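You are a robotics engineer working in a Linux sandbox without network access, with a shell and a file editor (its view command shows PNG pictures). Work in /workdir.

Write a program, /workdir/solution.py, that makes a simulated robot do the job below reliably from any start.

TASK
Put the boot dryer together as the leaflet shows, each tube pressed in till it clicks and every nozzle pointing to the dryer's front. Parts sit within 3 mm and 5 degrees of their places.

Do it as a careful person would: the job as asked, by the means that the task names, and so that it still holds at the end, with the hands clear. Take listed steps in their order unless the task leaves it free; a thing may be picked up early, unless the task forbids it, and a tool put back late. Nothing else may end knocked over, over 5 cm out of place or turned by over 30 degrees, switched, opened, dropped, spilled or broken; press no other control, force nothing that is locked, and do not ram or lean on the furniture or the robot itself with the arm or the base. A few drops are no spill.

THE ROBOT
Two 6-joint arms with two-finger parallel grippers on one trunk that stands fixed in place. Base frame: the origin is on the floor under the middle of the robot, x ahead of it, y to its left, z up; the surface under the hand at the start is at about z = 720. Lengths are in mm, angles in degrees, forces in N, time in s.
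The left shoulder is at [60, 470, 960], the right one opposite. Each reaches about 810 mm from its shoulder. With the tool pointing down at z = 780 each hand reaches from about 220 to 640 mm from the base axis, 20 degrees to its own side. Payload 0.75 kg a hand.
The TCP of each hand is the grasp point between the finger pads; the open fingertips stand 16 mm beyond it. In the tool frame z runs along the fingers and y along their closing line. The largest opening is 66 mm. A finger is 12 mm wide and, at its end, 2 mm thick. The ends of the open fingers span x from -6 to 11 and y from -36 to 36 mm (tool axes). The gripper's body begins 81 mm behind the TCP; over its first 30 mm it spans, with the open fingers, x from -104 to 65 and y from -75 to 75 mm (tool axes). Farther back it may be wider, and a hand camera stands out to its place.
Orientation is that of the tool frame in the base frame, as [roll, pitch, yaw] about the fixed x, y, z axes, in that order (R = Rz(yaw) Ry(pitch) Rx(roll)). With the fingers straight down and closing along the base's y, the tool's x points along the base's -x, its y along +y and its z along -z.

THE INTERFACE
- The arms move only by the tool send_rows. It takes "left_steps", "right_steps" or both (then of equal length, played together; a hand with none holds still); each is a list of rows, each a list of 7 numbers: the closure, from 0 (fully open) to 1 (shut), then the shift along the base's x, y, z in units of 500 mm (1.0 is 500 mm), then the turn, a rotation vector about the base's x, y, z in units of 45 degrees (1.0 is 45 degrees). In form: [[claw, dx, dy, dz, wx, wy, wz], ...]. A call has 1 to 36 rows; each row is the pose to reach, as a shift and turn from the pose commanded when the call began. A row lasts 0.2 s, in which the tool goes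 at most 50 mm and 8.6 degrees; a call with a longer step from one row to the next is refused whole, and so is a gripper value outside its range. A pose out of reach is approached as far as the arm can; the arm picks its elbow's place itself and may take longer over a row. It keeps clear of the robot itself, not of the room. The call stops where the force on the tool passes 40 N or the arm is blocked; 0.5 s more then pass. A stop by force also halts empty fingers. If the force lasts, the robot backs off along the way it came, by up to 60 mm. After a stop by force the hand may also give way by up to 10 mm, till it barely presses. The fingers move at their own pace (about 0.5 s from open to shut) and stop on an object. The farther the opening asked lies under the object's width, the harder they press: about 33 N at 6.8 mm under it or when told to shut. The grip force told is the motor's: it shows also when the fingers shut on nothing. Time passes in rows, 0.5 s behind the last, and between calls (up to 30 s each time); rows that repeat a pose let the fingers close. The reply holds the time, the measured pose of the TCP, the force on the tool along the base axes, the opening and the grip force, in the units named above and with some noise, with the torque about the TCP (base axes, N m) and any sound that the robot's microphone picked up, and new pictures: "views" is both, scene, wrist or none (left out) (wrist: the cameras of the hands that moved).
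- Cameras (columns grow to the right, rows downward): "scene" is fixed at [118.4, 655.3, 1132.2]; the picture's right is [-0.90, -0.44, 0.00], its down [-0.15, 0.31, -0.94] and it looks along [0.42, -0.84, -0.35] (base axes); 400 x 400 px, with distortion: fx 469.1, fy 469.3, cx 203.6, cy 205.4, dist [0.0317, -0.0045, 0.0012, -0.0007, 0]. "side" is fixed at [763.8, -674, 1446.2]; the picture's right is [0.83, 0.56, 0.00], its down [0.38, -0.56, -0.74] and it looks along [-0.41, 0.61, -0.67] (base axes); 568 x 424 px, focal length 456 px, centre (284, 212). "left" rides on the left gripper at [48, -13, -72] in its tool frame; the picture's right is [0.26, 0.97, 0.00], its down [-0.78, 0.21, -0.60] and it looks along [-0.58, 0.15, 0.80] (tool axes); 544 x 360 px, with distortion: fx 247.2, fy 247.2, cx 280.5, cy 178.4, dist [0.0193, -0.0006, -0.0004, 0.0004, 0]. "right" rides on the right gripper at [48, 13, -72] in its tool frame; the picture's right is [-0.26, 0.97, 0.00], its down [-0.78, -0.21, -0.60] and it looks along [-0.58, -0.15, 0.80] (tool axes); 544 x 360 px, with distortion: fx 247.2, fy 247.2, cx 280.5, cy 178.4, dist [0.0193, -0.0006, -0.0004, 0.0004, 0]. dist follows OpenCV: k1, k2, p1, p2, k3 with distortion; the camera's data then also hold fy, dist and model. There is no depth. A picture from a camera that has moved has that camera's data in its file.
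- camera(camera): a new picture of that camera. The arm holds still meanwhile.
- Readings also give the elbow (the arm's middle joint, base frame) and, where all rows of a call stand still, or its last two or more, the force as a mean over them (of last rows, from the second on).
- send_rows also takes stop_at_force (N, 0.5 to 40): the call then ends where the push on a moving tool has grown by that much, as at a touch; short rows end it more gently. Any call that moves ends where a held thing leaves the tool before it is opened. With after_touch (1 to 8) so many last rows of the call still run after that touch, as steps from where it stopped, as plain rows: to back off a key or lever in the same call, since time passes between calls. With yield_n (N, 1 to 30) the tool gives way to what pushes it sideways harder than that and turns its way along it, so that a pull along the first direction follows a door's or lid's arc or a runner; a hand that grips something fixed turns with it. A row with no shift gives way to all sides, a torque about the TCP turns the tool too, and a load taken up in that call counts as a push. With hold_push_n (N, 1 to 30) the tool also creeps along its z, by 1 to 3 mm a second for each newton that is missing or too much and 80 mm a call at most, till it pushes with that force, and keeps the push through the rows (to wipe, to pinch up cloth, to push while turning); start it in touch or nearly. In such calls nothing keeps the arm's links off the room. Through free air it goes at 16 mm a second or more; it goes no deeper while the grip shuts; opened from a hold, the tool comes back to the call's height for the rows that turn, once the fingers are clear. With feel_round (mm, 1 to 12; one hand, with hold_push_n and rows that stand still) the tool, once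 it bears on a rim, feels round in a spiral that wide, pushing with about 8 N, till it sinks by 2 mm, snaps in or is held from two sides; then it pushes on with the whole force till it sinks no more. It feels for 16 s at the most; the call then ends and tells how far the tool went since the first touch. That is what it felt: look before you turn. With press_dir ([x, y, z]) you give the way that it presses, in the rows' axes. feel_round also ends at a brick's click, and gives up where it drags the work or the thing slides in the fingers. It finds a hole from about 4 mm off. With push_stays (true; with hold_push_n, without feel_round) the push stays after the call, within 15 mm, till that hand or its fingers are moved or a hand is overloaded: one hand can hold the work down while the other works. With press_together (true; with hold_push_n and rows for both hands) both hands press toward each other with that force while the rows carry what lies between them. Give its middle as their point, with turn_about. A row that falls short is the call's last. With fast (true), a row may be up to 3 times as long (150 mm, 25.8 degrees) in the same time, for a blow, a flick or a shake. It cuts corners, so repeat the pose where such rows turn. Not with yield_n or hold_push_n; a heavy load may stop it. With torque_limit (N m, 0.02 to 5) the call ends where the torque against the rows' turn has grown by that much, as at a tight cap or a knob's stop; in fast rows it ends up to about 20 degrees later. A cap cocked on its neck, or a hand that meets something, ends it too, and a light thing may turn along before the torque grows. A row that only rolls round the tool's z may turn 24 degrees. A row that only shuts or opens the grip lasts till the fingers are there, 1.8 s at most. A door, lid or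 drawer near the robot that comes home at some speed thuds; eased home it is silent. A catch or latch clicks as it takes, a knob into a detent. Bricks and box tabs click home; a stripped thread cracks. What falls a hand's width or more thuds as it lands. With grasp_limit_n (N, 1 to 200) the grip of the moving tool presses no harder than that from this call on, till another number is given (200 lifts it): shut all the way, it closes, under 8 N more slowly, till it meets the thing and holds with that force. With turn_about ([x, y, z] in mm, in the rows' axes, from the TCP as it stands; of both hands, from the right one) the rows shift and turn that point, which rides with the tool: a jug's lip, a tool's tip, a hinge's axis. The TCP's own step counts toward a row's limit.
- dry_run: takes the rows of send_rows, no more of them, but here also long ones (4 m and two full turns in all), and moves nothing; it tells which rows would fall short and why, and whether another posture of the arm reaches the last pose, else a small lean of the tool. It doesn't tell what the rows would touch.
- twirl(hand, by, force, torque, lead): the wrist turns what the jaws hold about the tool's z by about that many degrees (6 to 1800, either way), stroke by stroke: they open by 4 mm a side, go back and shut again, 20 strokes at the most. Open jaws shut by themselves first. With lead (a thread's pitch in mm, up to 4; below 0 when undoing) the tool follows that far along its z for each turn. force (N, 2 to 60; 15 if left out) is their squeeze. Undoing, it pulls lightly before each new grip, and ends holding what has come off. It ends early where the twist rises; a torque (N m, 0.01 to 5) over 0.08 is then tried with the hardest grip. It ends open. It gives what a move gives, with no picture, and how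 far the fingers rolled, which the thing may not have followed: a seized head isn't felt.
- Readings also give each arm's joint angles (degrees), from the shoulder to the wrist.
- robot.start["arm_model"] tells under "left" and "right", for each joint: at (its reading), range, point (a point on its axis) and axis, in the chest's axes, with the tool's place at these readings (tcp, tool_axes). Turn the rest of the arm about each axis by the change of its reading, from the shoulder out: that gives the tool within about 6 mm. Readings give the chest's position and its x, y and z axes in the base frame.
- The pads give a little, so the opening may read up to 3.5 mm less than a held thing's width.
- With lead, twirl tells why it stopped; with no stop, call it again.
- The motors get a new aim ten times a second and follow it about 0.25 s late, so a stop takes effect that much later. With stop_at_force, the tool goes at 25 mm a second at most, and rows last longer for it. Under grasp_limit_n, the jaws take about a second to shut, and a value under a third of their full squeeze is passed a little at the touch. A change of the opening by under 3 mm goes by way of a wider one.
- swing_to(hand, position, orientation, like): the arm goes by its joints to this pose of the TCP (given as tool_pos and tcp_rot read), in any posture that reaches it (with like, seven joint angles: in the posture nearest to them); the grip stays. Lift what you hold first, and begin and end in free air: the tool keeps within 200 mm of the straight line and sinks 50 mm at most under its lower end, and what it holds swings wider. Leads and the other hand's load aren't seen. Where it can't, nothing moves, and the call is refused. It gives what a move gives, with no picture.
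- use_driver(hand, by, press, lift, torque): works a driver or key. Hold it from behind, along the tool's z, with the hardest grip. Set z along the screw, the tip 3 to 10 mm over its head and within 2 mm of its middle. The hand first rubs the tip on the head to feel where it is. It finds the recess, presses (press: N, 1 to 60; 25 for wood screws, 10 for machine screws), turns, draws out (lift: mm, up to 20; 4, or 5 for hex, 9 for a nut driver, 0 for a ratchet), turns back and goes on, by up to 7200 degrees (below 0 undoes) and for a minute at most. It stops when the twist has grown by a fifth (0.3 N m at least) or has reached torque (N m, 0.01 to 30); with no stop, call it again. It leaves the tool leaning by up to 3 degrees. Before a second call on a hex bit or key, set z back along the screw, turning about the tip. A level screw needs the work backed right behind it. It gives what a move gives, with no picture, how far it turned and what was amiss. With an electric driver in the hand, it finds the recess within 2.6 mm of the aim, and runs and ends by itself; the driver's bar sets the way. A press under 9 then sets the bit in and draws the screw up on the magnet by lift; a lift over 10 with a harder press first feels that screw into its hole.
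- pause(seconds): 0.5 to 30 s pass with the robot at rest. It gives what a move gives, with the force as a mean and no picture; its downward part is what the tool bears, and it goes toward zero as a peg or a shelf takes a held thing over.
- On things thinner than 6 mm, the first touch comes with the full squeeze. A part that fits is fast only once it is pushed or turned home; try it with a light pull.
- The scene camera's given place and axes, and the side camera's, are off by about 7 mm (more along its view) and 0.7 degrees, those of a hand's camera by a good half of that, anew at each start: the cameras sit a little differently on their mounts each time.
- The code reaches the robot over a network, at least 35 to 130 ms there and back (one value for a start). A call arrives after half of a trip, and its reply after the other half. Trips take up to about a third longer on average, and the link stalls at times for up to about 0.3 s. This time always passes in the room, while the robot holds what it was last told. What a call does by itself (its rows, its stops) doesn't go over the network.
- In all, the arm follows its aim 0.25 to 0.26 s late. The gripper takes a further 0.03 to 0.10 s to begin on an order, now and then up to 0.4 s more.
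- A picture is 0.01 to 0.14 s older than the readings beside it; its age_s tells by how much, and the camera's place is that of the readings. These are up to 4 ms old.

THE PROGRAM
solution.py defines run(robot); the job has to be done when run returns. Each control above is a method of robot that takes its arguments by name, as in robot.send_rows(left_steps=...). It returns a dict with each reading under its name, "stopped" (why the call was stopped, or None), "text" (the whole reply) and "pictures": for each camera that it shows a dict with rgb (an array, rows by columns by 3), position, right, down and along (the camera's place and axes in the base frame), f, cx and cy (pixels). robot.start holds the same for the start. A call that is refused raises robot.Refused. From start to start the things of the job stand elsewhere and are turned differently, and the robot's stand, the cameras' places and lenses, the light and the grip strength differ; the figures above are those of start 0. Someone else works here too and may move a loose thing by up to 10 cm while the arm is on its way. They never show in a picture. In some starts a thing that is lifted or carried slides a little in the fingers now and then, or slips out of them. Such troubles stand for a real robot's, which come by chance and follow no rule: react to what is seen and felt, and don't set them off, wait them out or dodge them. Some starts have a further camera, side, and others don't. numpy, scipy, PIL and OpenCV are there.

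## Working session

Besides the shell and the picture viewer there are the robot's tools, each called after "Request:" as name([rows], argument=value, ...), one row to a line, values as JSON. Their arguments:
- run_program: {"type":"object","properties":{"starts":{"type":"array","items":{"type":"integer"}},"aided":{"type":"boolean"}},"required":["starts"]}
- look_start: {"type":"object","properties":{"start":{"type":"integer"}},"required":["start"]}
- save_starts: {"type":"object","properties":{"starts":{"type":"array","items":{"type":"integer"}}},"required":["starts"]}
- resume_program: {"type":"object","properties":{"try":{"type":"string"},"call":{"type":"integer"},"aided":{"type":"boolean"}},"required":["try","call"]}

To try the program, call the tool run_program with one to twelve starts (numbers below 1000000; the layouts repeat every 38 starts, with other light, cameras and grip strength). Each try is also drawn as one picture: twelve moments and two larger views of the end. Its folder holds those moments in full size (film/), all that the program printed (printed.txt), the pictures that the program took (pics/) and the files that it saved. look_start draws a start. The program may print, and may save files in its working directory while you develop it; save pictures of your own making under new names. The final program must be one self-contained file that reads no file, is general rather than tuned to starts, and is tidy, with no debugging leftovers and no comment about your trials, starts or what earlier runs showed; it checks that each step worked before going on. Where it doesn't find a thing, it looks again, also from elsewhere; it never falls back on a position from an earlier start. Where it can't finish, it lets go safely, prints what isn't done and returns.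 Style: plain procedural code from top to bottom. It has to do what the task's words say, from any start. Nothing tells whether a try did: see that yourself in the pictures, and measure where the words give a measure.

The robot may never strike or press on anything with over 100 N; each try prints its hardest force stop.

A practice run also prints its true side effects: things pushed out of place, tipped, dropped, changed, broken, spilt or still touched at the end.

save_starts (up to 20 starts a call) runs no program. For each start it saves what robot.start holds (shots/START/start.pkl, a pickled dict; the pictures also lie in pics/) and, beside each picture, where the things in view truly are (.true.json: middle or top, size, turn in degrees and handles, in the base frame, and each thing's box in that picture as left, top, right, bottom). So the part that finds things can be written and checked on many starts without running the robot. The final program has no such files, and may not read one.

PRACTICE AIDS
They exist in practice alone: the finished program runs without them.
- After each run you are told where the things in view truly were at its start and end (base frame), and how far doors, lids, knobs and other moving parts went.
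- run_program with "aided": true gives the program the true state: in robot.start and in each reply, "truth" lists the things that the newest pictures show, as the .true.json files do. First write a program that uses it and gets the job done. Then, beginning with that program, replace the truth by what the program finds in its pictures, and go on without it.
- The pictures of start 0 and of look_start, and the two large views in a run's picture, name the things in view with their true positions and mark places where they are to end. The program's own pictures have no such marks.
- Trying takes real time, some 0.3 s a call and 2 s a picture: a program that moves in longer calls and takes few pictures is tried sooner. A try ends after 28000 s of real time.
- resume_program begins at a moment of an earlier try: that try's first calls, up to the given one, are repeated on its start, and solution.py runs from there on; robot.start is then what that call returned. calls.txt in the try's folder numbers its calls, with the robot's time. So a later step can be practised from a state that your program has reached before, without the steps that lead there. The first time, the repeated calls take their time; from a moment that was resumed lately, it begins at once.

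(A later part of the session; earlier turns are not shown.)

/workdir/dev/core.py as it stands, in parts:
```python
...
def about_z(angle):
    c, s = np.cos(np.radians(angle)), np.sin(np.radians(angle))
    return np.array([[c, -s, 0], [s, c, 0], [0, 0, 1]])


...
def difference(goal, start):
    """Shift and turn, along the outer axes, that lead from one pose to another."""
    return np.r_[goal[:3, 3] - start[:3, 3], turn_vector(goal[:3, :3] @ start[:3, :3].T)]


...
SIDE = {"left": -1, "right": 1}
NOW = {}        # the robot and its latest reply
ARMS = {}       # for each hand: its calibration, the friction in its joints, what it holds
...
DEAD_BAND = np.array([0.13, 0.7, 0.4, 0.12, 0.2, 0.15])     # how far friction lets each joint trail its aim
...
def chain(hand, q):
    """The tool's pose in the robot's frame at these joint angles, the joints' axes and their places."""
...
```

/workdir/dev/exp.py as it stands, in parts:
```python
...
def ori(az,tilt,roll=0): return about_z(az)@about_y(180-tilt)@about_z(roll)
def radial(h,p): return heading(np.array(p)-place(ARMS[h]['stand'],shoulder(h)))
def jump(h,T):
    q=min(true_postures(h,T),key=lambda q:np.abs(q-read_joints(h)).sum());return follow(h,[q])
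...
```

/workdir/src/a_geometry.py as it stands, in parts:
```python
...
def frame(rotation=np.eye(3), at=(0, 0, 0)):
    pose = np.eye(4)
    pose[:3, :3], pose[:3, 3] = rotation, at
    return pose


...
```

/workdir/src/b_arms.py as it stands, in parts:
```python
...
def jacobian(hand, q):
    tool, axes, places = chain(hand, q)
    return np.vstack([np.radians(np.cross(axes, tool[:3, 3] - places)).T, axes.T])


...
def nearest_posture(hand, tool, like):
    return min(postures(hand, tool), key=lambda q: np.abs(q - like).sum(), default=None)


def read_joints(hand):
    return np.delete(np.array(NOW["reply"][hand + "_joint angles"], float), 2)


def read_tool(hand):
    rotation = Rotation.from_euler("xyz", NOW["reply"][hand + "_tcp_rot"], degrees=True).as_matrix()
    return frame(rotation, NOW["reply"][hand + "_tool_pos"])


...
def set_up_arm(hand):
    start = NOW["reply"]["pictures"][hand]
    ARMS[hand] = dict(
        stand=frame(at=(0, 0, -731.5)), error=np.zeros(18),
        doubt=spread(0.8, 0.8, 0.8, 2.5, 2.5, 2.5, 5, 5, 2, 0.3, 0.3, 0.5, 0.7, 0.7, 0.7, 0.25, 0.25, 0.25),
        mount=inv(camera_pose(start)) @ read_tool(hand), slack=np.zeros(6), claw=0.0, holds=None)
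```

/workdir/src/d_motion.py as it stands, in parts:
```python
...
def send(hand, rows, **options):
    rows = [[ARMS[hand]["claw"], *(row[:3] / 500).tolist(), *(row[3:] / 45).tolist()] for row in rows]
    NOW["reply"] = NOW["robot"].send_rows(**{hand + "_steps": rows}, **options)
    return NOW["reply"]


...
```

```bash
cd /workdir; cat dev/harness.py dev/exp.py dev/build.sh solution.py
```

```text
"""Dev only: logs every call and picture of a run."""
import pickle,time,copy,numpy as np,cv2
T0=time.process_time()
def say(*a):
    with open('dbg.txt','a') as f: print(*[np.round(x,1) if isinstance(x,(np.ndarray,float)) else x for x in a],file=f)
class Spy:
    def __init__(s,robot): s.robot=robot;s.start=robot.start;s.Refused=robot.Refused;s.n=0;s.truth=robot.start.get('truth')
    def __getattr__(s,name):
        def call(**kw):
            r=getattr(s.robot,name)(**kw);s.n+=1;s.truth=r.get('truth',s.truth)
            h='left' if 'left_steps' in kw or kw.get('hand')=='left' else 'right'
            if name!='camera' and 't' in r:
                extra=[l for l in r['text'].split('\n') if not l.startswith(('left_','right_','chest','t:')) and 'joints allow' not in l]
                say(f'  #{s.n}',name[:5],h[0],r['t'],len(kw.get(h+'_steps',[])),r[h+'_tool_pos'],'F',r[h+'_force'],'w',r[h+'_grip_width'],r[h+'_gripper_force'],'q',np.round(np.delete(r[h+'_joint angles'],2)).astype(int),{k:v for k,v in kw.items() if 'steps' not in k} or '',extra or '')
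            return r
        return call
def overlay(S,view,name):
    arm=S.ARMS[view['hand']];things=[t for t in S.THINGS if t['state']!='held' or t is arm['holds']]
    lines=S.seen_outlines(view,[(t['kind'],view['mount']@t['grip'] if t is arm['holds'] else view['camera']@t['pose']) for t in things])
    s=1.5;im=cv2.resize(view['rgb'][:,:,::-1],None,fx=s,fy=s,interpolation=cv2.INTER_CUBIC)
    for l in lines:
        for p in S.project(view,l['at']): cv2.circle(im,tuple(int(x) for x in np.round((p+.5)*s-.5)),0,(255,0,255),-1)
    cv2.putText(im,name,(5,530),0,.7,(0,255,0),2);cv2.imwrite(f'ov_{name}.jpg',im,[1,92])
def watch(S,robot):
    spy=Spy(robot);learn=S.learn_from
    def learn2(view,*a,**k):
        h=view['hand'];t0=S.true_tool(h);v=learn(view,*a,**k);overlay(S,view,f'{spy.n:03d}')
        say(f'  #{spy.n} look',h[0],'dtool',S.difference(view['tool'],t0),' '.join(f"{t['kind'][:2]}{'*' if t['state']=='held' else ''}:{t['match']:.2f}/{t['count']}" for t in S.THINGS if t.get('count')),'cpu',round(time.process_time()-T0))
        return v
    S.learn_from=learn2
    return spy
import core as S
from core import *
from harness import *
def ori(az,tilt,roll=0): return about_z(az)@about_y(180-tilt)@about_z(roll)
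def radial(h,p): return heading(np.array(p)-place(ARMS[h]['stand'],shoulder(h)))
def jump(h,T):
    q=min(true_postures(h,T),key=lambda q:np.abs(q-read_joints(h)).sum());return follow(h,[q])
def init(robot):
    spy=watch(S,robot);NOW.update(robot=spy,reply=robot.start)
    b=[t for t in robot.start['truth'] if t['name']=='boot dryer base'][0]['centre'];NOW['b']=np.array([b[0],b[1],731.5])
    for h in SIDE:
        set_up_arm(h);ARMS[h]['stand']=frame(at=-NOW['b']);ARMS[h]['mount'],q=calibrate_mount(h,make_view(robot.start['pictures'][h]));say('mount',h,q)
    def add(k,x,y,z=0,a=0,d=spread(1,1,.5,.5,.5,1)): THINGS.append(dict(kind=k,pose=frame(about_z(a),(x,y,z)),doubt=d,state='loose'))
    add('board',0,0,d=spread(*[.001]*6));add('base',0,0,d=spread(.5,.5,.1,.05,.05,.2))
    for a in [('long',-60,215),('long',55,320),('short',55,215),('short',-60,320),('orange',55,-215,2.7,35),('orange',-60,-320,2.7,60),('teal',55,-320,2.7,-50),('teal',-60,-215,2.7,-25)]: add(*a)
    for h in SIDE: S.learn_from(hand_view(h,robot.start['pictures'][h]))
    return spy
def truth(spy,name):
    for t in spy.truth:
        if name in t['name']: say('    truth',t['name'],np.array(t['centre'])-NOW['b'],t['yaw'],t['tilt'],t['foot_top_z'])
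def grab(h,th,T,back=45):
    settle(h,T@frame(at=(0,0,-back)),2);look(h);settle(h,T);look(h);set_claw(h,1)
    th['grip']=inv(true_tool(h))@th['pose'];th['state']='held';ARMS[h]['holds']=th;th['doubt']=spread(2,2,2,2,2,2);say('grip',untwist(th['grip']))
    look(h);say('grip',untwist(th['grip']))
    settle(h,shifted(true_tool(h),[0,0,40]),3,pace=.5);th['doubt']=spread(2,2,2,2,2,2);look(h);say('grip',untwist(th['grip']))
def drop(h,claw=0):
    th=ARMS[h]['holds'];th['pose']=true_tool(h)@th['grip'];th['state']='loose';ARMS[h]['holds']=None;th['doubt']=spread(2,2,2,2,2,3);set_claw(h,claw)
def where(h): return untwist(true_tool(h)@ARMS[h]['holds']['grip'])
cd /workdir; cat src/*.py > dev/core.py
import sys;sys.path.insert(0,'/workdir/dev')
from exp import *
def run(robot):
    spy=init(robot)
    jump('right',frame(ori(10,0),(-150,-400,330)));look('right')
    h='left';th=THINGS[2]
    jump(h,frame(ori(-30,-10),(-60,215,300)));look(h)
    p=th['pose'][:3,3]+[0,0,85];T=frame(ori(radial(h,p)-20,35),p)
    jump(h,T@frame(at=(0,0,-120)));look(h);grab(h,th,T)
    s=np.array([42.1,75,SOCKET_TOP]);
    def goal(z,az):
        g=th['grip'];R=ori(az,0)@about_y(-35);Tt=frame(R)@g
        R=turn(np.degrees(np.cross(Tt[:3,2],UP)))@R;return frame(R,s+[0,0,z]-R@g[:3,3])
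    az=radial(h,s)
    settle(h,shifted(true_tool(h),[0,0,70]),5);jump(h,goal(40,az));look(h);settle(h,goal(15,az));look(h);say('at',where(h));settle(h,goal(4,az));look(h);say('at',where(h));truth(spy,'long')
    for z in (-2,-6,-10,-14,-18):
        settle(h,goal(z,az),tries=1);say('at',z,where(h))
    look(h);say('at',where(h));truth(spy,'long')
    for f in (8,15,22,30):
        r=send(h,[np.zeros(6)]*6,hold_push_n=f,press_dir=[0,0,-1]);th['doubt']=spread(2,2,2,2,2,2);look(h);say('at',where(h),'grip',untwist(th['grip']));truth(spy,'long')
    for k in range(4):
        send(h,[np.array([0,0,6,0,0,0.])]*2);say('at',where(h))
    th['doubt']=spread(2,2,2,2,2,2);look(h);truth(spy,'long');truth(spy,'base')
    drop(h);settle(h,true_tool(h)@frame(at=(0,0,-70)),3);look(h);say('pose',untwist(th['pose']));truth(spy,'long')
```

```bash
cd /workdir; cat runs/006_start4/dbg.txt | cut -c1-260; ls runs/006_start4; ls start0/pics
```

```text
mount left 0.9
mount right 0.9
  #0 look l dtool [ 1.1 -3.4  0.7  1.  -2.3 -2.4] bo:0.84/56 ba:0.77/261 lo:0.92/113 lo:0.71/51 sh:0.80/81 sh:0.85/84 cpu 2
  #0 look r dtool [ 1.3 -2.6 -1.  -1.2 -0.   2.7] bo:0.75/236 ba:0.81/213 or:0.78/73 or:0.85/71 te:0.71/18 te:0.83/51 cpu 3
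  #1 send_ r 5.9 12 [319.7, -376.8, 1066.6] F [7.3, 2.3, 3.5] w 66.1 0.1 q [ 19 -16 106   2  89  11]  
  #2 look r dtool [-0.   0.8 -0.3  0.3 -0.1  0. ] bo:0.82/247 ba:0.94/3 or:0.69/22 or:0.73/69 te:0.67/63 te:0.64/43 cpu 3
  #3 send_ l 8.3 7 [409.5, 237.6, 1029.0] F [-12.0, 7.6, -6.0] w 66.0 0.1 q [ 32  20  69   4 103   5]  
  #4 look l dtool [-0.1  0.5 -0.9  0.1 -0.2  0.1] bo:0.87/97 ba:0.80/120 lo:0.92/112 lo:0.79/42 sh:0.90/83 sh:0.94/86 cpu 4
  #5 send_ l 12.4 15 [369.7, 292.4, 922.4] F [8.6, -3.0, -2.3] w 66.0 0.1 q [ 18  -8 136  47  30 -69]  
  #6 look l dtool [-0.   0.   0.7  0.  -0.3 -0. ] bo:0.84/72 ba:0.72/114 lo:0.80/159 lo:0.77/149 sh:0.65/99 sh:0.79/36 or:0.73/5 cpu 5
  #7 send_ l 16.0 8 [396.2, 262.9, 850.2] F [-7.3, 3.5, 2.1] w 66.0 0.1 q [ 23   9 132  66  20 -87]  
  #8 send_ l 17.0 2 [400.7, 257.6, 855.9] F [-0.1, -0.9, -4.9] w 66.0 0.0 q [ 23   9 131  65  20 -85]  
  #9 send_ l 18.0 2 [400.3, 258.6, 855.9] F [8.7, -2.8, -3.2] w 66.0 0.0 q [ 23   9 131  66  20 -86]  
  #10 send_ l 19.0 2 [397.6, 258.9, 854.0] F [5.1, -3.5, -2.2] w 66.0 0.1 q [ 23   9 132  65  20 -85]  
  #11 look l dtool [-0.3 -0.1 -0.4 -0.1 -0.2 -0. ] bo:0.85/16 ba:0.71/90 lo:0.78/170 lo:0.76/47 sh:0.53/60 sh:0.69/31 or:0.91/3 cpu 6
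  #12 send_ l 21.1 5 [412.7, 238.9, 817.8] F [-6.5, 4.5, 3.6] w 66.0 0.2 q [ 25  18 128  80  17 -99]  
  #13 send_ l 22.1 2 [414.5, 237.8, 817.6] F [-7.6, 2.9, 4.2] w 66.0 0.1 q [  25   18  128   81   17 -101]  
  #14 send_ l 23.1 2 [416.9, 238.2, 820.9] F [2.4, -0.5, -5.1] w 66.0 0.1 q [ 25  18 127  80  17 -99]  
  #15 send_ l 24.1 2 [413.8, 237.5, 817.0] F [0.5, -0.1, 2.8] w 66.0 0.0 q [  26   18  128   80   17 -100]  
  #16 send_ l 25.1 2 [415.1, 237.9, 818.5] F [3.2, -0.9, -3.9] w 66.0 0.0 q [  25   18  128   81   17 -100]  
  #17 look l dtool [-0.6  0.2 -0.2  0.1 -0.1  0. ] bo:0.86/11 ba:0.64/89 lo:0.76/153 sh:0.57/51 or:0.63/1 cpu 6
  #18 send_ l 26.7 2 [415.3, 237.8, 818.9] F [0.3, -0.9, 0.5] w 35.7 20.2 q [  25   18  128   81   17 -100]  
grip [  49.3    0.3   69.7  -67.1 -130.7   21.2]
  #19 look l dtool [-0.  0.  0. -0. -0.  0.] bo:0.72/12 ba:0.91/2 lo*:0.85/108 sh:0.51/62 cpu 7
grip [  49.4   -0.3   69.9  -66.9 -130.5   21.2]
  #20 send_ l 30.2 9 [413.9, 239.1, 855.4] F [-1.4, -0.9, -6.3] w 35.7 19.7 q [ 25  12 127  60  20 -78]  
  #21 look l dtool [-0.2  0.1 -0.   0.1 -0.  -0.1] bo:0.81/41 ba:0.65/17 lo*:0.88/111 sh:0.60/95 te:0.71/2 cpu 8
grip [  49.1   -0.4   70.   -66.9 -130.7   21.1]
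  #22 send_ l 33.4 7 [413.7, 239.2, 923.6] F [-1.0, -0.9, -7.6] w 35.7 19.4 q [ 25   2 122  37  30 -53]  
  #23 send_ l 35.4 7 [514.3, 99.6, 924.7] F [-9.8, 7.6, -0.6] w 35.7 19.6 q [39 28 82  1 36  2]  
  #24 look l dtool [-0.4 -0.  -0.3  0.1 -0.  -0.1] bo:0.86/102 ba:0.78/159 lo*:0.83/109 or:0.77/65 te:0.55/25 cpu 9
  #25 send_ l 37.0 3 [517.1, 102.5, 906.8] F [1.5, -1.5, 4.7] w 35.7 19.8 q [38 29 84  3 32  0]  
  #26 send_ l 38.0 2 [515.1, 103.2, 903.7] F [-1.5, 0.5, 2.4] w 35.7 20.2 q [38 29 85  4 32  0]  
  #27 send_ l 39.0 2 [515.4, 103.7, 902.9] F [-4.5, 4.6, -0.6] w 35.7 20.0 q [38 30 85  3 32  0]  
  #28 send_ l 40.0 2 [517.7, 101.8, 907.1] F [-6.9, 5.1, -2.6] w 35.7 20.5 q [38 30 84  3 32  0]  
  #29 send_ l 41.0 2 [515.4, 102.7, 903.9] F [10.0, -8.3, -0.8] w 35.7 20.0 q [38 30 85  3 32  1]  
  #30 look l dtool [ 0.  -0.   0.2 -0.  -0.1 -0.1] bo:0.80/95 ba:0.79/174 lo*:0.81/109 or:0.74/64 te:0.52/26 cpu 9
at [41.2 75.4 88.4 -0.1  0.2 14.8]
  #31 send_ l 42.5 2 [515.6, 102.0, 893.3] F [-2.2, 1.0, 1.8] w 35.7 19.7 q [38 30 86  3 30  0]  
  #32 send_ l 43.5 2 [516.0, 103.6, 893.5] F [-9.6, 7.5, -0.9] w 35.7 20.6 q [38 30 85  3 31  1]  
  #33 send_ l 44.5 2 [518.6, 99.8, 898.3] F [-1.8, 1.1, 0.0] w 35.7 19.8 q [38 30 85  4 30  0]  
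  #34 send_ l 45.5 2 [514.9, 103.3, 892.6] F [7.5, -5.4, -1.9] w 35.7 20.2 q [38 30 85  3 31  0]  
  #35 send_ l 46.4 2 [517.4, 101.4, 896.3] F [1.4, -1.1, -1.7] w 35.7 19.9 q [38 30 85  3 31  1]  
  #36 look l dtool [-0.2 -0.1  0.  -0.   0.  -0.1] bo:0.81/68 ba:0.79/181 lo*:0.84/109 or:0.72/65 te:0.54/23 cpu 10
at [43.1 73.4 80.6 -0.5  0.1 15. ]
    truth long dryer tube [ 55.  320.   77.5] -90.0 0 [731.0, 888.0]
    truth long dryer tube [ 42.   74.  159.5] -75.0 1 [812.0, 970.0]
  #37 send_ l 47.9 2 [515.9, 102.4, 887.0] F [2.7, -1.4, 4.2] w 36.2 19.6 q [38 31 86  3 30  0]  
at -2 [41.7 75.4 71.3  0.3 -0.1 13.8]
  #38 send_ l 48.8 2 [515.9, 102.6, 884.9] F [2.2, -1.1, 4.1] w 36.2 20.3 q [38 31 86  3 29  0]  
at -6 [41.5 75.4 69.2  0.1  0.  14.1]
  #39 send_ l 49.8 2 [515.9, 103.1, 880.3] F [2.8, -1.5, 3.8] w 36.2 19.7 q [38 32 86  2 29  1]  
at -10 [41.3 75.9 64.6  0.2  0.2 14.8]
  #40 send_ l 50.8 2 [515.8, 103.7, 876.6] F [1.7, -1.5, 3.7] w 36.2 19.8 q [38 32 87  3 27  1]  
at -14 [41.5 75.6 60.9 -0.3  0.  14.8]
  #41 send_ l 51.8 2 [518.1, 101.6, 874.6] F [-8.9, 7.6, 3.0] w 35.5 20.4 q [38 32 86  3 27  0]  ['heard: snap']
at -18 [44.  73.7 58.9 -0.2 -0.2 14.5]
  #42 look l dtool [ 0.  -0.2 -0.2  0.  -0.  -0. ] bo:0.77/47 ba:0.79/210 lo*:0.64/107 or:0.68/56 te:0.57/21 cpu 10
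at [43.8 73.7 59.  -0.1 -0.1 14.4]
    truth long dryer tube [ 55.  320.   77.5] -90.0 0 [731.0, 888.0]
    truth long dryer tube [ 43.   74.  137.5] -77.0 1 [790.0, 948.0]
  #43 send_ l 54.0 6 [518.5, 101.5, 874.1] F [-11.1, 10.6, 11.8] w 35.5 19.7 q [38 32 86  3 27  0] {'hold_push_n': 8, 'press_dir': [0, 0, -1]} 
  #44 look l dtool [-0.2 -0.1 -0.1 -0.  -0.  -0.1] bo:0.77/46 ba:0.79/209 lo*:0.84/108 or:0.70/56 te:0.61/21 cpu 11
at [42.6 74.9 58.3  1.   1.  14.5] grip [  51.3   -0.2   68.5  -66.  -129.3   22. ]
    truth long dryer tube [ 55.  320.   77.5] -90.0 0 [731.0, 888.0]
    truth long dryer tube [ 43.   74.  137.5] -77.0 1 [790.0, 948.0]
  #45 send_ l 57.0 6 [522.0, 99.3, 870.1] F [-6.8, 5.9, 12.5] w 35.1 18.7 q [38 33 86  3 25  0] {'hold_push_n': 15, 'press_dir': [0, 0, -1]} 
  #46 look l dtool [-0.1 -0.  -0.1 -0.1 -0.  -0. ] bo:0.76/43 ba:0.81/203 lo*:0.86/92 or:0.62/52 te:0.63/13 cpu 12
at [43.  74.7 54.6  0.8  0.6 14.3] grip [  55.3   -0.3   65.1  -65.4 -128.9   22.3]
    truth long dryer tube [ 55.  320.   77.5] -90.0 0 [731.0, 888.0]
    truth long dryer tube [ 43.   74.  137.5] -77.0 1 [790.0, 948.0]
  #47 send_ l 60.3 6 [527.3, 95.6, 859.5] F [-0.3, 2.0, 19.9] w 32.2 17.4 q [38 35 86  3 22  0] {'hold_push_n': 22, 'press_dir': [0, 0, -1]} 
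  #48 look l dtool [-0.1 -0.1 -0.1  0.  -0.  -0. ] bo:0.68/28 ba:0.78/206 lo*:0.77/64 or:0.62/43 te:0.65/8 cpu 13
at [45.6 72.2 44.6 -2.6 -2.  13.8] grip [  59.2   -0.9   61.2  -66.5 -130.7   20.4]
    truth long dryer tube [ 55.  320.   77.5] -90.0 0 [731.0, 888.0]
    truth long dryer tube [ 42.   75.  137.5] -77.0 0 [790.0, 947.0]
  #49 send_ l 63.7 6 [531.1, 93.4, 858.9] F [-13.2, 11.4, 33.4] w 31.1 19.2 q [38 35 86  4 19 -1] {'hold_push_n': 30, 'press_dir': [0, 0, -1]} 
  #50 look l dtool [-0.3 -0.1  0.  -0.1 -0.  -0.1] bo:0.65/25 ba:0.79/198 lo*:0.67/65 or:0.58/38 te:0.55/7 cpu 14
at [47.9 70.  44.2 -4.6 -3.5 13.8] grip [  61.8   -1.3   58.4  -66.7 -131.1   19.8]
    truth long dryer tube [ 55.  320.   77.5] -90.0 0 [731.0, 888.0]
    truth long dryer tube [ 43.   75.  137.5] -77.0 0 [790.0, 947.0]
  #51 send_ l 65.8 2 [531.3, 93.4, 858.9] F [-9.9, 7.6, 25.9] w 31.0 18.7 q [38 35 86  4 19 -1]  
at [48.2 69.9 44.2 -4.7 -3.5 13.7]
  #52 send_ l 66.8 2 [531.3, 93.4, 859.1] F [-10.0, 7.5, 17.7] w 31.0 19.3 q [38 35 86  4 19 -1]  
at [48.1 70.  44.4 -4.6 -3.5 13.8]
  #53 send_ l 67.8 2 [530.1, 94.1, 858.8] F [-3.8, 3.3, 12.6] w 31.3 19.7 q [38 35 86  4 20 -1]  
at [46.2 71.5 44.2 -4.1 -3.  13.7]
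  #54 send_ l 68.8 2 [528.7, 94.9, 858.6] F [0.1, 1.6, 7.9] w 31.9 20.0 q [38 35 86  4 21 -1]  
at [44.3 73.1 44.  -3.6 -2.6 13.6]
  #55 look l dtool [-0.2 -0.2 -0.1 -0.  -0.  -0. ] bo:0.62/27 ba:0.81/201 lo*:0.85/64 or:0.63/39 te:0.51/9 cpu 15
    truth long dryer tube [ 55.  320.   77.5] -90.0 0 [731.0, 888.0]
    truth long dryer tube [ 43.   75.  137.5] -77.0 0 [790.0, 947.0]
    truth boot dryer base [ 1.   0.  37.5] -90.0 0 [731.0, 807.0]
  #56 send_ l 71.1 2 [527.0, 95.8, 858.2] F [-0.2, -0.8, 13.1] w 65.7 0.1 q [38 35 86  4 22  0]  
  #57 send_ l 73.1 7 [482.5, 130.7, 891.4] F [9.7, -7.5, -3.4] w 65.7 0.0 q [38 23 98  4 26  0]  
  #58 send_ l 74.5 4 [493.1, 121.9, 911.2] F [-1.2, -0.5, -4.8] w 65.7 0.0 q [38 23 96  4 23 -1]  
  #59 look l dtool [-0.1  0.1 -0.   0.   0.  -0. ] bo:0.78/72 ba:0.78/180 lo:0.44/206 or:0.75/68 te:0.51/32 cpu 17
pose [43.8 74.  43.2 -0.2 -0.1 13.6]
    truth long dryer tube [ 55.  320.   77.5] -90.0 0 [731.0, 888.0]
    truth long dryer tube [ 43.   75.  137.5] -77.0 0 [790.0, 947.0]
calls.txt
dbg.txt
film
film.png
ov_000.jpg
ov_002.jpg
ov_004.jpg
ov_006.jpg
ov_011.jpg
ov_017.jpg
ov_019.jpg
ov_021.jpg
ov_024.jpg
ov_030.jpg
ov_036.jpg
ov_042.jpg
ov_044.jpg
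ov_046.jpg
ov_048.jpg
ov_050.jpg
ov_055.jpg
ov_059.jpg
pics
printed.txt
solution.py
000_left.json
000_left.png
000_right.json
000_right.png
000_scene.json
000_scene.png
000_side.json
000_side.png
```

View /workdir/start0/pics/000_side.png

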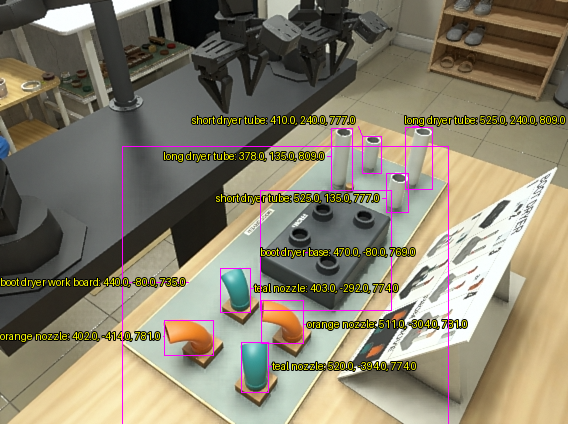

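View /workdir/start0/pics/000_scene.png

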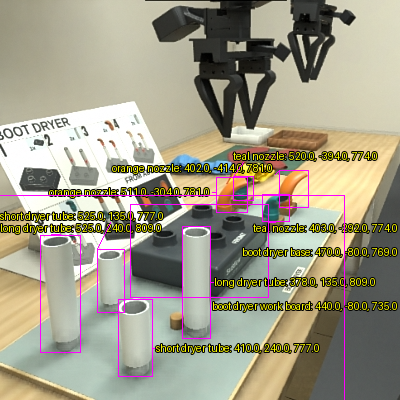

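```bash
cd /workdir; cat tools/tab.py tools/mont.py; python - <<'E'
import json,glob,pickle,collections
c=collections.defaultdict(list)
for s in range(38):
    T={}
    for f in glob.glob(f'shots/{s}/**/*.true.json',recursive=True):
        d=json.load(open(f))
        for t in (d if isinstance(d,list) else d.get('things',d)):
            T[t['name'],tuple(t['centre'])]=t
    b=[k[1] for k in T if k[0]=='boot dryer base'][0]
    l=[(t['centre'],t['yaw'],t.get('size')) for k,t in T.items() if 'leaflet' in k[0]]
    c[b[:2]].append(s)
    if s<3: print(l,[k[0] for k in T])
for k in sorted(c): print(k,c[k])
d=pickle.load(open('shots/0/start.pkl','rb'))
print([ (j['range']) for j in d['arm_model']['left']['joints']] if 'joints' in d['arm_model']['left'] else d['arm_model']['left'])
E
```

```text
import json,glob,pickle,os,numpy as np
nom={'long dryer tube':[(-60,215),(55,320)],'short dryer tube':[(-60,320),(55,215)],'orange nozzle':[(-68,-334.5),(41,-224.5)],'teal nozzle':[(-67,-212),(50,-314)]}
for s in range(38):
    d=pickle.load(open(f'shots/{s}/start.pkl','rb'))
    th={}
    for f in glob.glob(f'shots/{s}/pics/*.true.json'):
        for t in json.load(open(f))['things']:
            th[(t['name'],tuple(t['centre']))]=t
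    b=[t for t in th.values() if t['name']=='boot dryer base'][0]
    o=[]
    for k in sorted(th):
        t=th[k]
        if t['name'] in nom:
            r=np.array(t['centre'][:2])-b['centre'][:2]
            if min(np.hypot(*(r-n)) for n in nom[t['name']])>2 or t['tilt']: o.append((t['name'],r.tolist(),t['centre'][2],t['yaw'],t['tilt']))
    l=[(t['centre'],t['yaw']) for t in th.values() if t['name']=='leaflet']
    print(s,'S' if 'side' in d['pictures'] else '-',len(th),b['centre'][:2],b['yaw'],o,l, np.round(d['left_tool_pos']),np.round(d['right_tool_pos']))
import pickle,numpy as np,cv2,sys
cam=sys.argv[1]; ss=[int(a) for a in sys.argv[3:]]
ims=[]
for s in ss:
    d=pickle.load(open(f'shots/{s}/start.pkl','rb'))
    if cam not in d['pictures']: continue
    im=d['pictures'][cam]['rgb'][:,:,::-1].copy()
    cv2.putText(im,str(s),(5,20),0,0.7,(0,0,255),2)
    ims.append(im)
n=3 if cam!='scene' else 4
while len(ims)%n: ims.append(ims[0]*0)
cv2.imwrite(sys.argv[2],np.vstack([np.hstack(ims[i:i+n]) for i in range(0,len(ims),n)]))
[] ['orange nozzle', 'orange nozzle', 'teal nozzle', 'teal nozzle', 'long dryer tube', 'long dryer tube', 'short dryer tube', 'short dryer tube', 'boot dryer base', 'boot dryer work board']
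[] ['orange nozzle', 'orange nozzle', 'teal nozzle', 'teal nozzle', 'long dryer tube', 'long dryer tube', 'short dryer tube', 'short dryer tube', 'boot dryer base', 'boot dryer work board']
[([687.0, -119.0, 853.0], -92.0, [420.0, 193.0, 265.0])] ['orange nozzle', 'orange nozzle', 'teal nozzle', 'teal nozzle', 'long dryer tube', 'long dryer tube', 'short dryer tube', 'short dryer tube', 'boot dryer base', 'boot dryer work board', 'leaflet']
(370.0, -130.0) [36]
(370.0, -80.0) [22]
(370.0, -30.0) [24]
(370.0, 20.0) [5, 26]
(370.0, 70.0) [17, 21]
(420.0, -80.0) [2, 8, 20]
(420.0, -30.0) [3, 9, 12]
(420.0, 20.0) [11, 13, 27]
(420.0, 70.0) [14, 19, 32, 33, 35]
(470.0, -130.0) [16, 25]
(470.0, -80.0) [0, 37]
(470.0, -30.0) [7, 34]
(470.0, 20.0) [4, 10, 15, 30]
(470.0, 70.0) [1]
(520.0, -80.0) [23]
(520.0, -30.0) [6, 28]
(520.0, 20.0) [29]
(520.0, 70.0) [18, 31]
{'at': [53.36, 23.44, 0.0, 62.64, -0.02, 95.0, 53.12], 'range': [[-175.0, 175.0], [-104.0, 70.0], [0.0, 0.0], [2.0, 178.0], [-175.0, 175.0], [-105.0, 126.0], [-175.0, 175.0]], 'point': [[60.0, 470.0, -48.0], [60.0, 470.0, 0.0], [60.0, 470.0, 0.0], [163.8, 330.4, 251.6], [282.9, 170.3, 265.3], [342.4, 90.3, 272.1], [341.3, 91.8, 167.4]], 'axis': [[0.0, 0.0, -1.0], [0.8024, 0.5967, 0.0], [0.0, 0.0, 0.0], [0.8024, 0.5967, 0.0], [-0.5953, 0.8005, -0.0685], [0.8024, 0.5968, 0.0004], [0.0109, -0.0153, 0.9998]], 'slides': [False, False, False, False, False, False, False], 'tcp': [340.3, 93.3, 72.4], 'tool_axes': [[-0.9999, 0.0033, 0.0101], [0.0035, 0.9999, 0.0152], [-0.0101, 0.0153, -0.9998]]}
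```

```bash
cd /workdir; cat > solution.py <<'E'
import sys;sys.path.insert(0,'/workdir/dev')
from exp import *
def run(robot):
    NOW.update(robot=robot,reply=robot.start)
    log=[]
    rng=np.random.default_rng(1)
    for h in SIDE: set_up_arm(h)
    for h,P,tilt in (('left',(500,60,930),40),('right',(420,-330,850),20)):
        ARMS[h]['stand']=np.eye(4)
        T=frame(ori(radial(h,P)+10,tilt),P);jump(h,T)
        q0=nearest_posture(h,read_tool(h),read_joints(h));J=jacobian(h,q0);aim=np.zeros(6)
        steps=[.15]*8+[-.15]*16+[.15]*16+[-.5]*5+[.5]*5+[-1.2,-1.2,1.2,1.2,-2,2]+list(rng.normal(size=24)*.6)
        for d in steps:
            d=d*np.array([.3,1,.6,.4,.5,.4]);aim=aim+d
            r=send(h,[J@d]*2)
            log.append((h,aim.copy(),nearest_posture(h,read_tool(h),q0)-q0,r[h+'_force'],r[h+'_ft_torque'],q0))
        if h=='left': jump(h,frame(ori(0,0),(350,350,1050)))
    pickle.dump(log,open('hyst.pkl','wb'))
E
sh dev/build.sh
```

```text
(no output)
```

Request:
run_program(starts=[4,9], aided=true)

```text
start 4: the program ran to its end; ended at 166 s after 163 calls; force stops 0; side effects: none; picture: runs/007_start4/film.png
truly, at the start (base frame, mm): orange nozzle middle [511.0, -205.0, 781.0], turned -55.0 degrees; orange nozzle middle [402.0, -315.0, 781.0], turned -30.0 degrees; teal nozzle middle [520.0, -294.0, 774.0], turned -140.0 degrees; teal nozzle middle [403.0, -192.0, 774.0], turned -115.0 degrees; long dryer tube middle [525.0, 340.0, 809.0], turned -90.0 degrees; long dryer tube middle [410.0, 235.0, 809.0], turned -90.0 degrees; short dryer tube middle [525.0, 235.0, 777.0], turned -90.0 degrees; short dryer tube middle [410.0, 340.0, 777.0], turned -90.0 degrees; boot dryer base middle [470.0, 20.0, 769.0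], turned -90.0 degrees; boot dryer work board middle [440.0, 20.0, 735.0], turned -90.0 degrees
truly, at the end (base frame, mm): orange nozzle middle [511.0, -205.0, 781.0], turned -55.0 degrees; orange nozzle middle [402.0, -315.0, 781.0], turned -30.0 degrees; teal nozzle middle [520.0, -294.0, 774.0], turned -140.0 degrees; teal nozzle middle [403.0, -192.0, 774.0], turned -115.0 degrees; long dryer tube middle [525.0, 340.0, 809.0], turned -90.0 degrees; long dryer tube middle [410.0, 235.0, 809.0], turned -90.0 degrees; short dryer tube middle [525.0, 235.0, 777.0], turned -90.0 degrees; short dryer tube middle [410.0, 340.0, 777.0], turned -90.0 degrees; yellow duster middle [585.0, -548.0, 740.0]; boot dryer base middle [470.0, 20.0, 769.0], turned -90.0 degrees; boot dryer work board middle [440.0, 20.0, 735.0], turned -90.0 degrees; blue duster middle [771.0, -555.0, 740.0]

start 9: the program ran to its end; ended at 170 s after 163 calls; force stops 0; side effects: none; picture: runs/007_start9/film.png
truly, at the start (base frame, mm): orange nozzle middle [461.0, -255.0, 781.0], turned -55.0 degrees; orange nozzle middle [352.0, -365.0, 781.0], turned -30.0 degrees; teal nozzle middle [470.0, -344.0, 774.0], turned -140.0 degrees; teal nozzle middle [353.0, -242.0, 774.0], turned -115.0 degrees; long dryer tube middle [475.0, 290.0, 809.0], turned -90.0 degrees; long dryer tube middle [360.0, 185.0, 809.0], turned -90.0 degrees; short dryer tube middle [475.0, 185.0, 777.0], turned -90.0 degrees; short dryer tube middle [360.0, 290.0, 777.0], turned -90.0 degrees; boot dryer base middle [420.0, -30.0, 769.0], turned -90.0 degrees; boot dryer work board middle [390.0, -30.0, 735.0], turned -90.0 degrees; leaflet middle [696.0, -99.0, 853.0], turned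 -94.0 degrees
truly, at the end (base frame, mm): orange nozzle middle [461.0, -255.0, 781.0], turned -55.0 degrees; orange nozzle middle [352.0, -365.0, 781.0], turned -30.0 degrees; teal nozzle middle [470.0, -344.0, 774.0], turned -140.0 degrees; teal nozzle middle [353.0, -242.0, 774.0], turned -115.0 degrees; long dryer tube middle [475.0, 290.0, 809.0], turned -90.0 degrees; long dryer tube middle [360.0, 185.0, 809.0], turned -90.0 degrees; short dryer tube middle [475.0, 185.0, 777.0], turned -90.0 degrees; short dryer tube middle [360.0, 290.0, 777.0], turned -90.0 degrees; yellow duster middle [535.0, -598.0, 740.0]; boot dryer base middle [420.0, -30.0, 769.0], turned -90.0 degrees; boot dryer work board middle [390.0, -30.0, 735.0], turned -90.0 degrees; leaflet middle [696.0, -99.0, 853.0], turned -94.0 degrees; blue duster middle [721.0, -605.0, 740.0]
```

```bash
cd /workdir; python -c "import matplotlib; print(matplotlib.__version__)"; cat > tools/plot.py <<'E'
import numpy as np,cv2
def panel(series,w=330,h=230,title=''):
    im=np.full((h,w,3),255,np.uint8)
    X=np.concatenate([s[0] for s in series]);Y=np.concatenate([s[1] for s in series])
    x0,x1,y0,y1=X.min(),X.max()+1e-9,Y.min(),Y.max()+1e-9
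    cols=[(200,0,0),(0,0,220),(0,150,0),(150,0,150)]
    for (x,y),c in zip(series,cols):
        p=np.c_[10+(x-x0)/(x1-x0)*(w-20),h-10-(y-y0)/(y1-y0)*(h-35)].astype(np.int32)
        cv2.polylines(im,[p],False,c,1,cv2.LINE_AA)
        for q in p: cv2.circle(im,tuple(int(v) for v in q),2,c,-1)
    cv2.putText(im,f'{title} x[{x0:.2f},{x1:.2f}] y[{y0:.2f},{y1:.2f}]',(3,14),0,.38,(0,0,0),1)
    return im
E
python - <<'E'
import sys;sys.path.insert(0,'tools')
from plot import *
import pickle
rows=[]
for s in (4,9):
    L=pickle.load(open(f'runs/007_start{s}/hyst.pkl','rb'))
    for h in ('left','right'):
        A=np.array([l[1] for l in L if l[0]==h]);Q=np.array([l[2] for l in L if l[0]==h]);print([l[5] for l in L if l[0]==h][0].round())
        rows.append(np.hstack([panel([(A[:40,j],Q[:40,j]),(A[39:56,j],Q[39:56,j])],title=f'{s}{h[0]} j{j}',w=300) for j in range(5)]))
cv2.imwrite('v/h.png',np.vstack(rows))
E
```

```text
[ 46.  29.  84. -16.  29.  24.]
[ 18.   8. 126.  13.  27. -24.]
[ 45.  29.  84. -15.  30.  23.]
[ 19.   8. 125.  12.  27. -22.]Traceback (most recent call last):
  File "<string>", line 1, in <module>
    import matplotlib; print(matplotlib.__version__)
    ^^^^^^^^^^^^^^^^^
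ModuleNotFoundError: No module named 'matplotlib'
```

View /workdir/v/h.png

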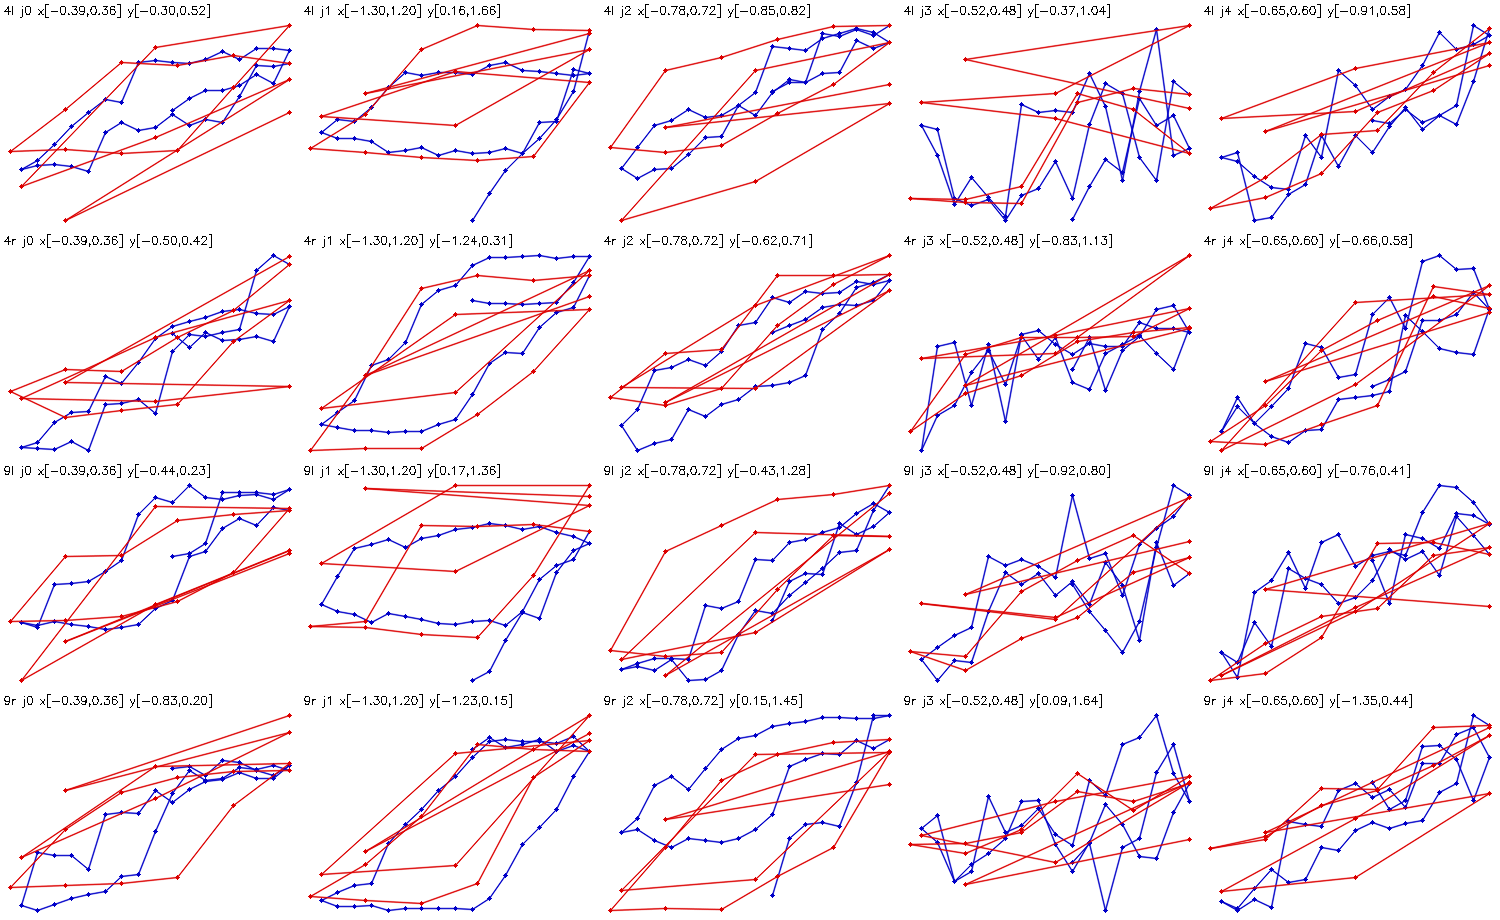

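```bash
cd /workdir; python - <<'E'
import sys;sys.path.insert(0,'tools');sys.path.insert(0,'dev')
from plot import *
from core import *
import pickle
from scipy.optimize import least_squares
rows=[]
for s in (4,9):
    L=pickle.load(open(f'runs/007_start{s}/hyst.pkl','rb'))
    for h in ('left','right'):
        A=np.array([l[1] for l in L if l[0]==h]);Q=np.array([l[2] for l in L if l[0]==h]);q0=[l[5] for l in L if l[0]==h][0]
        T0=chain(h,q0)[0];J=jacobian(h,q0);R=about_z(SIDE[h]*q0[0])
        X=np.array([difference(chain(h,q0+q)[0],T0) for q in Q])
        def sim(p):
            b=np.abs(p[:6]);q=p[6:12].copy();out=[]
            for a in A:
                q=np.clip(q,a-b,a+b);out.append(q+p[12:18])
            return np.array(out)@J.T
        f=least_squares(lambda p:np.r_[((sim(p)-X)*[1,1,1,3,3,3]).ravel(),.1*p[6:12]],np.r_[DEAD_BAND,np.zeros(12)],diff_step=None,x_scale=.1)
        E=X-sim(f.x);E=np.c_[E[:,:3]@R,E[:,3:]@R];Xr=np.c_[X[:,:3]@R,X[:,3:]@R]
        print(s,h,np.abs(f.x[:6]).round(2),'res',E.std(0).round(2),'step res small',np.diff(E[:40],axis=0).std(0).round(2),'large',np.diff(E[40:],axis=0).std(0).round(2))
        t=np.arange(len(A))
        rows.append(np.hstack([panel([(t,Xr[:,j]),(t,Xr[:,j]-E[:,j])],title=f'{s}{h[0]} {"rtz"[j]}',w=500) for j in range(3)]))
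cv2.imwrite('v/h.png',np.vstack(rows))
E
```

```text
4 left [0.17 0.88 0.21 0.07 0.13 0.  ] res [0.78 0.79 1.34 0.13 0.21 0.15] step res small [0.63 0.62 1.07 0.16 0.24 0.17] large [0.87 0.86 1.21 0.21 0.26 0.18]
4 right [0.12 0.63 0.23 0.05 0.15 0.  ] res [0.84 0.73 0.8  0.11 0.17 0.16] step res small [0.62 0.5  0.53 0.15 0.17 0.18] large [1.09 0.69 1.05 0.12 0.22 0.25]
9 left [0.15 0.85 0.2  0.03 0.11 0.04] res [0.89 0.67 1.21 0.11 0.16 0.14] step res small [0.54 0.48 0.72 0.14 0.16 0.13] large [0.82 0.75 1.4  0.15 0.24 0.17]
9 right [0.11 0.62 0.28 0.08 0.07 0.  ] res [0.99 0.84 0.63 0.09 0.18 0.16] step res small [0.64 0.63 0.56 0.11 0.19 0.21] large [1.03 0.56 0.71 0.09 0.22 0.18]
```

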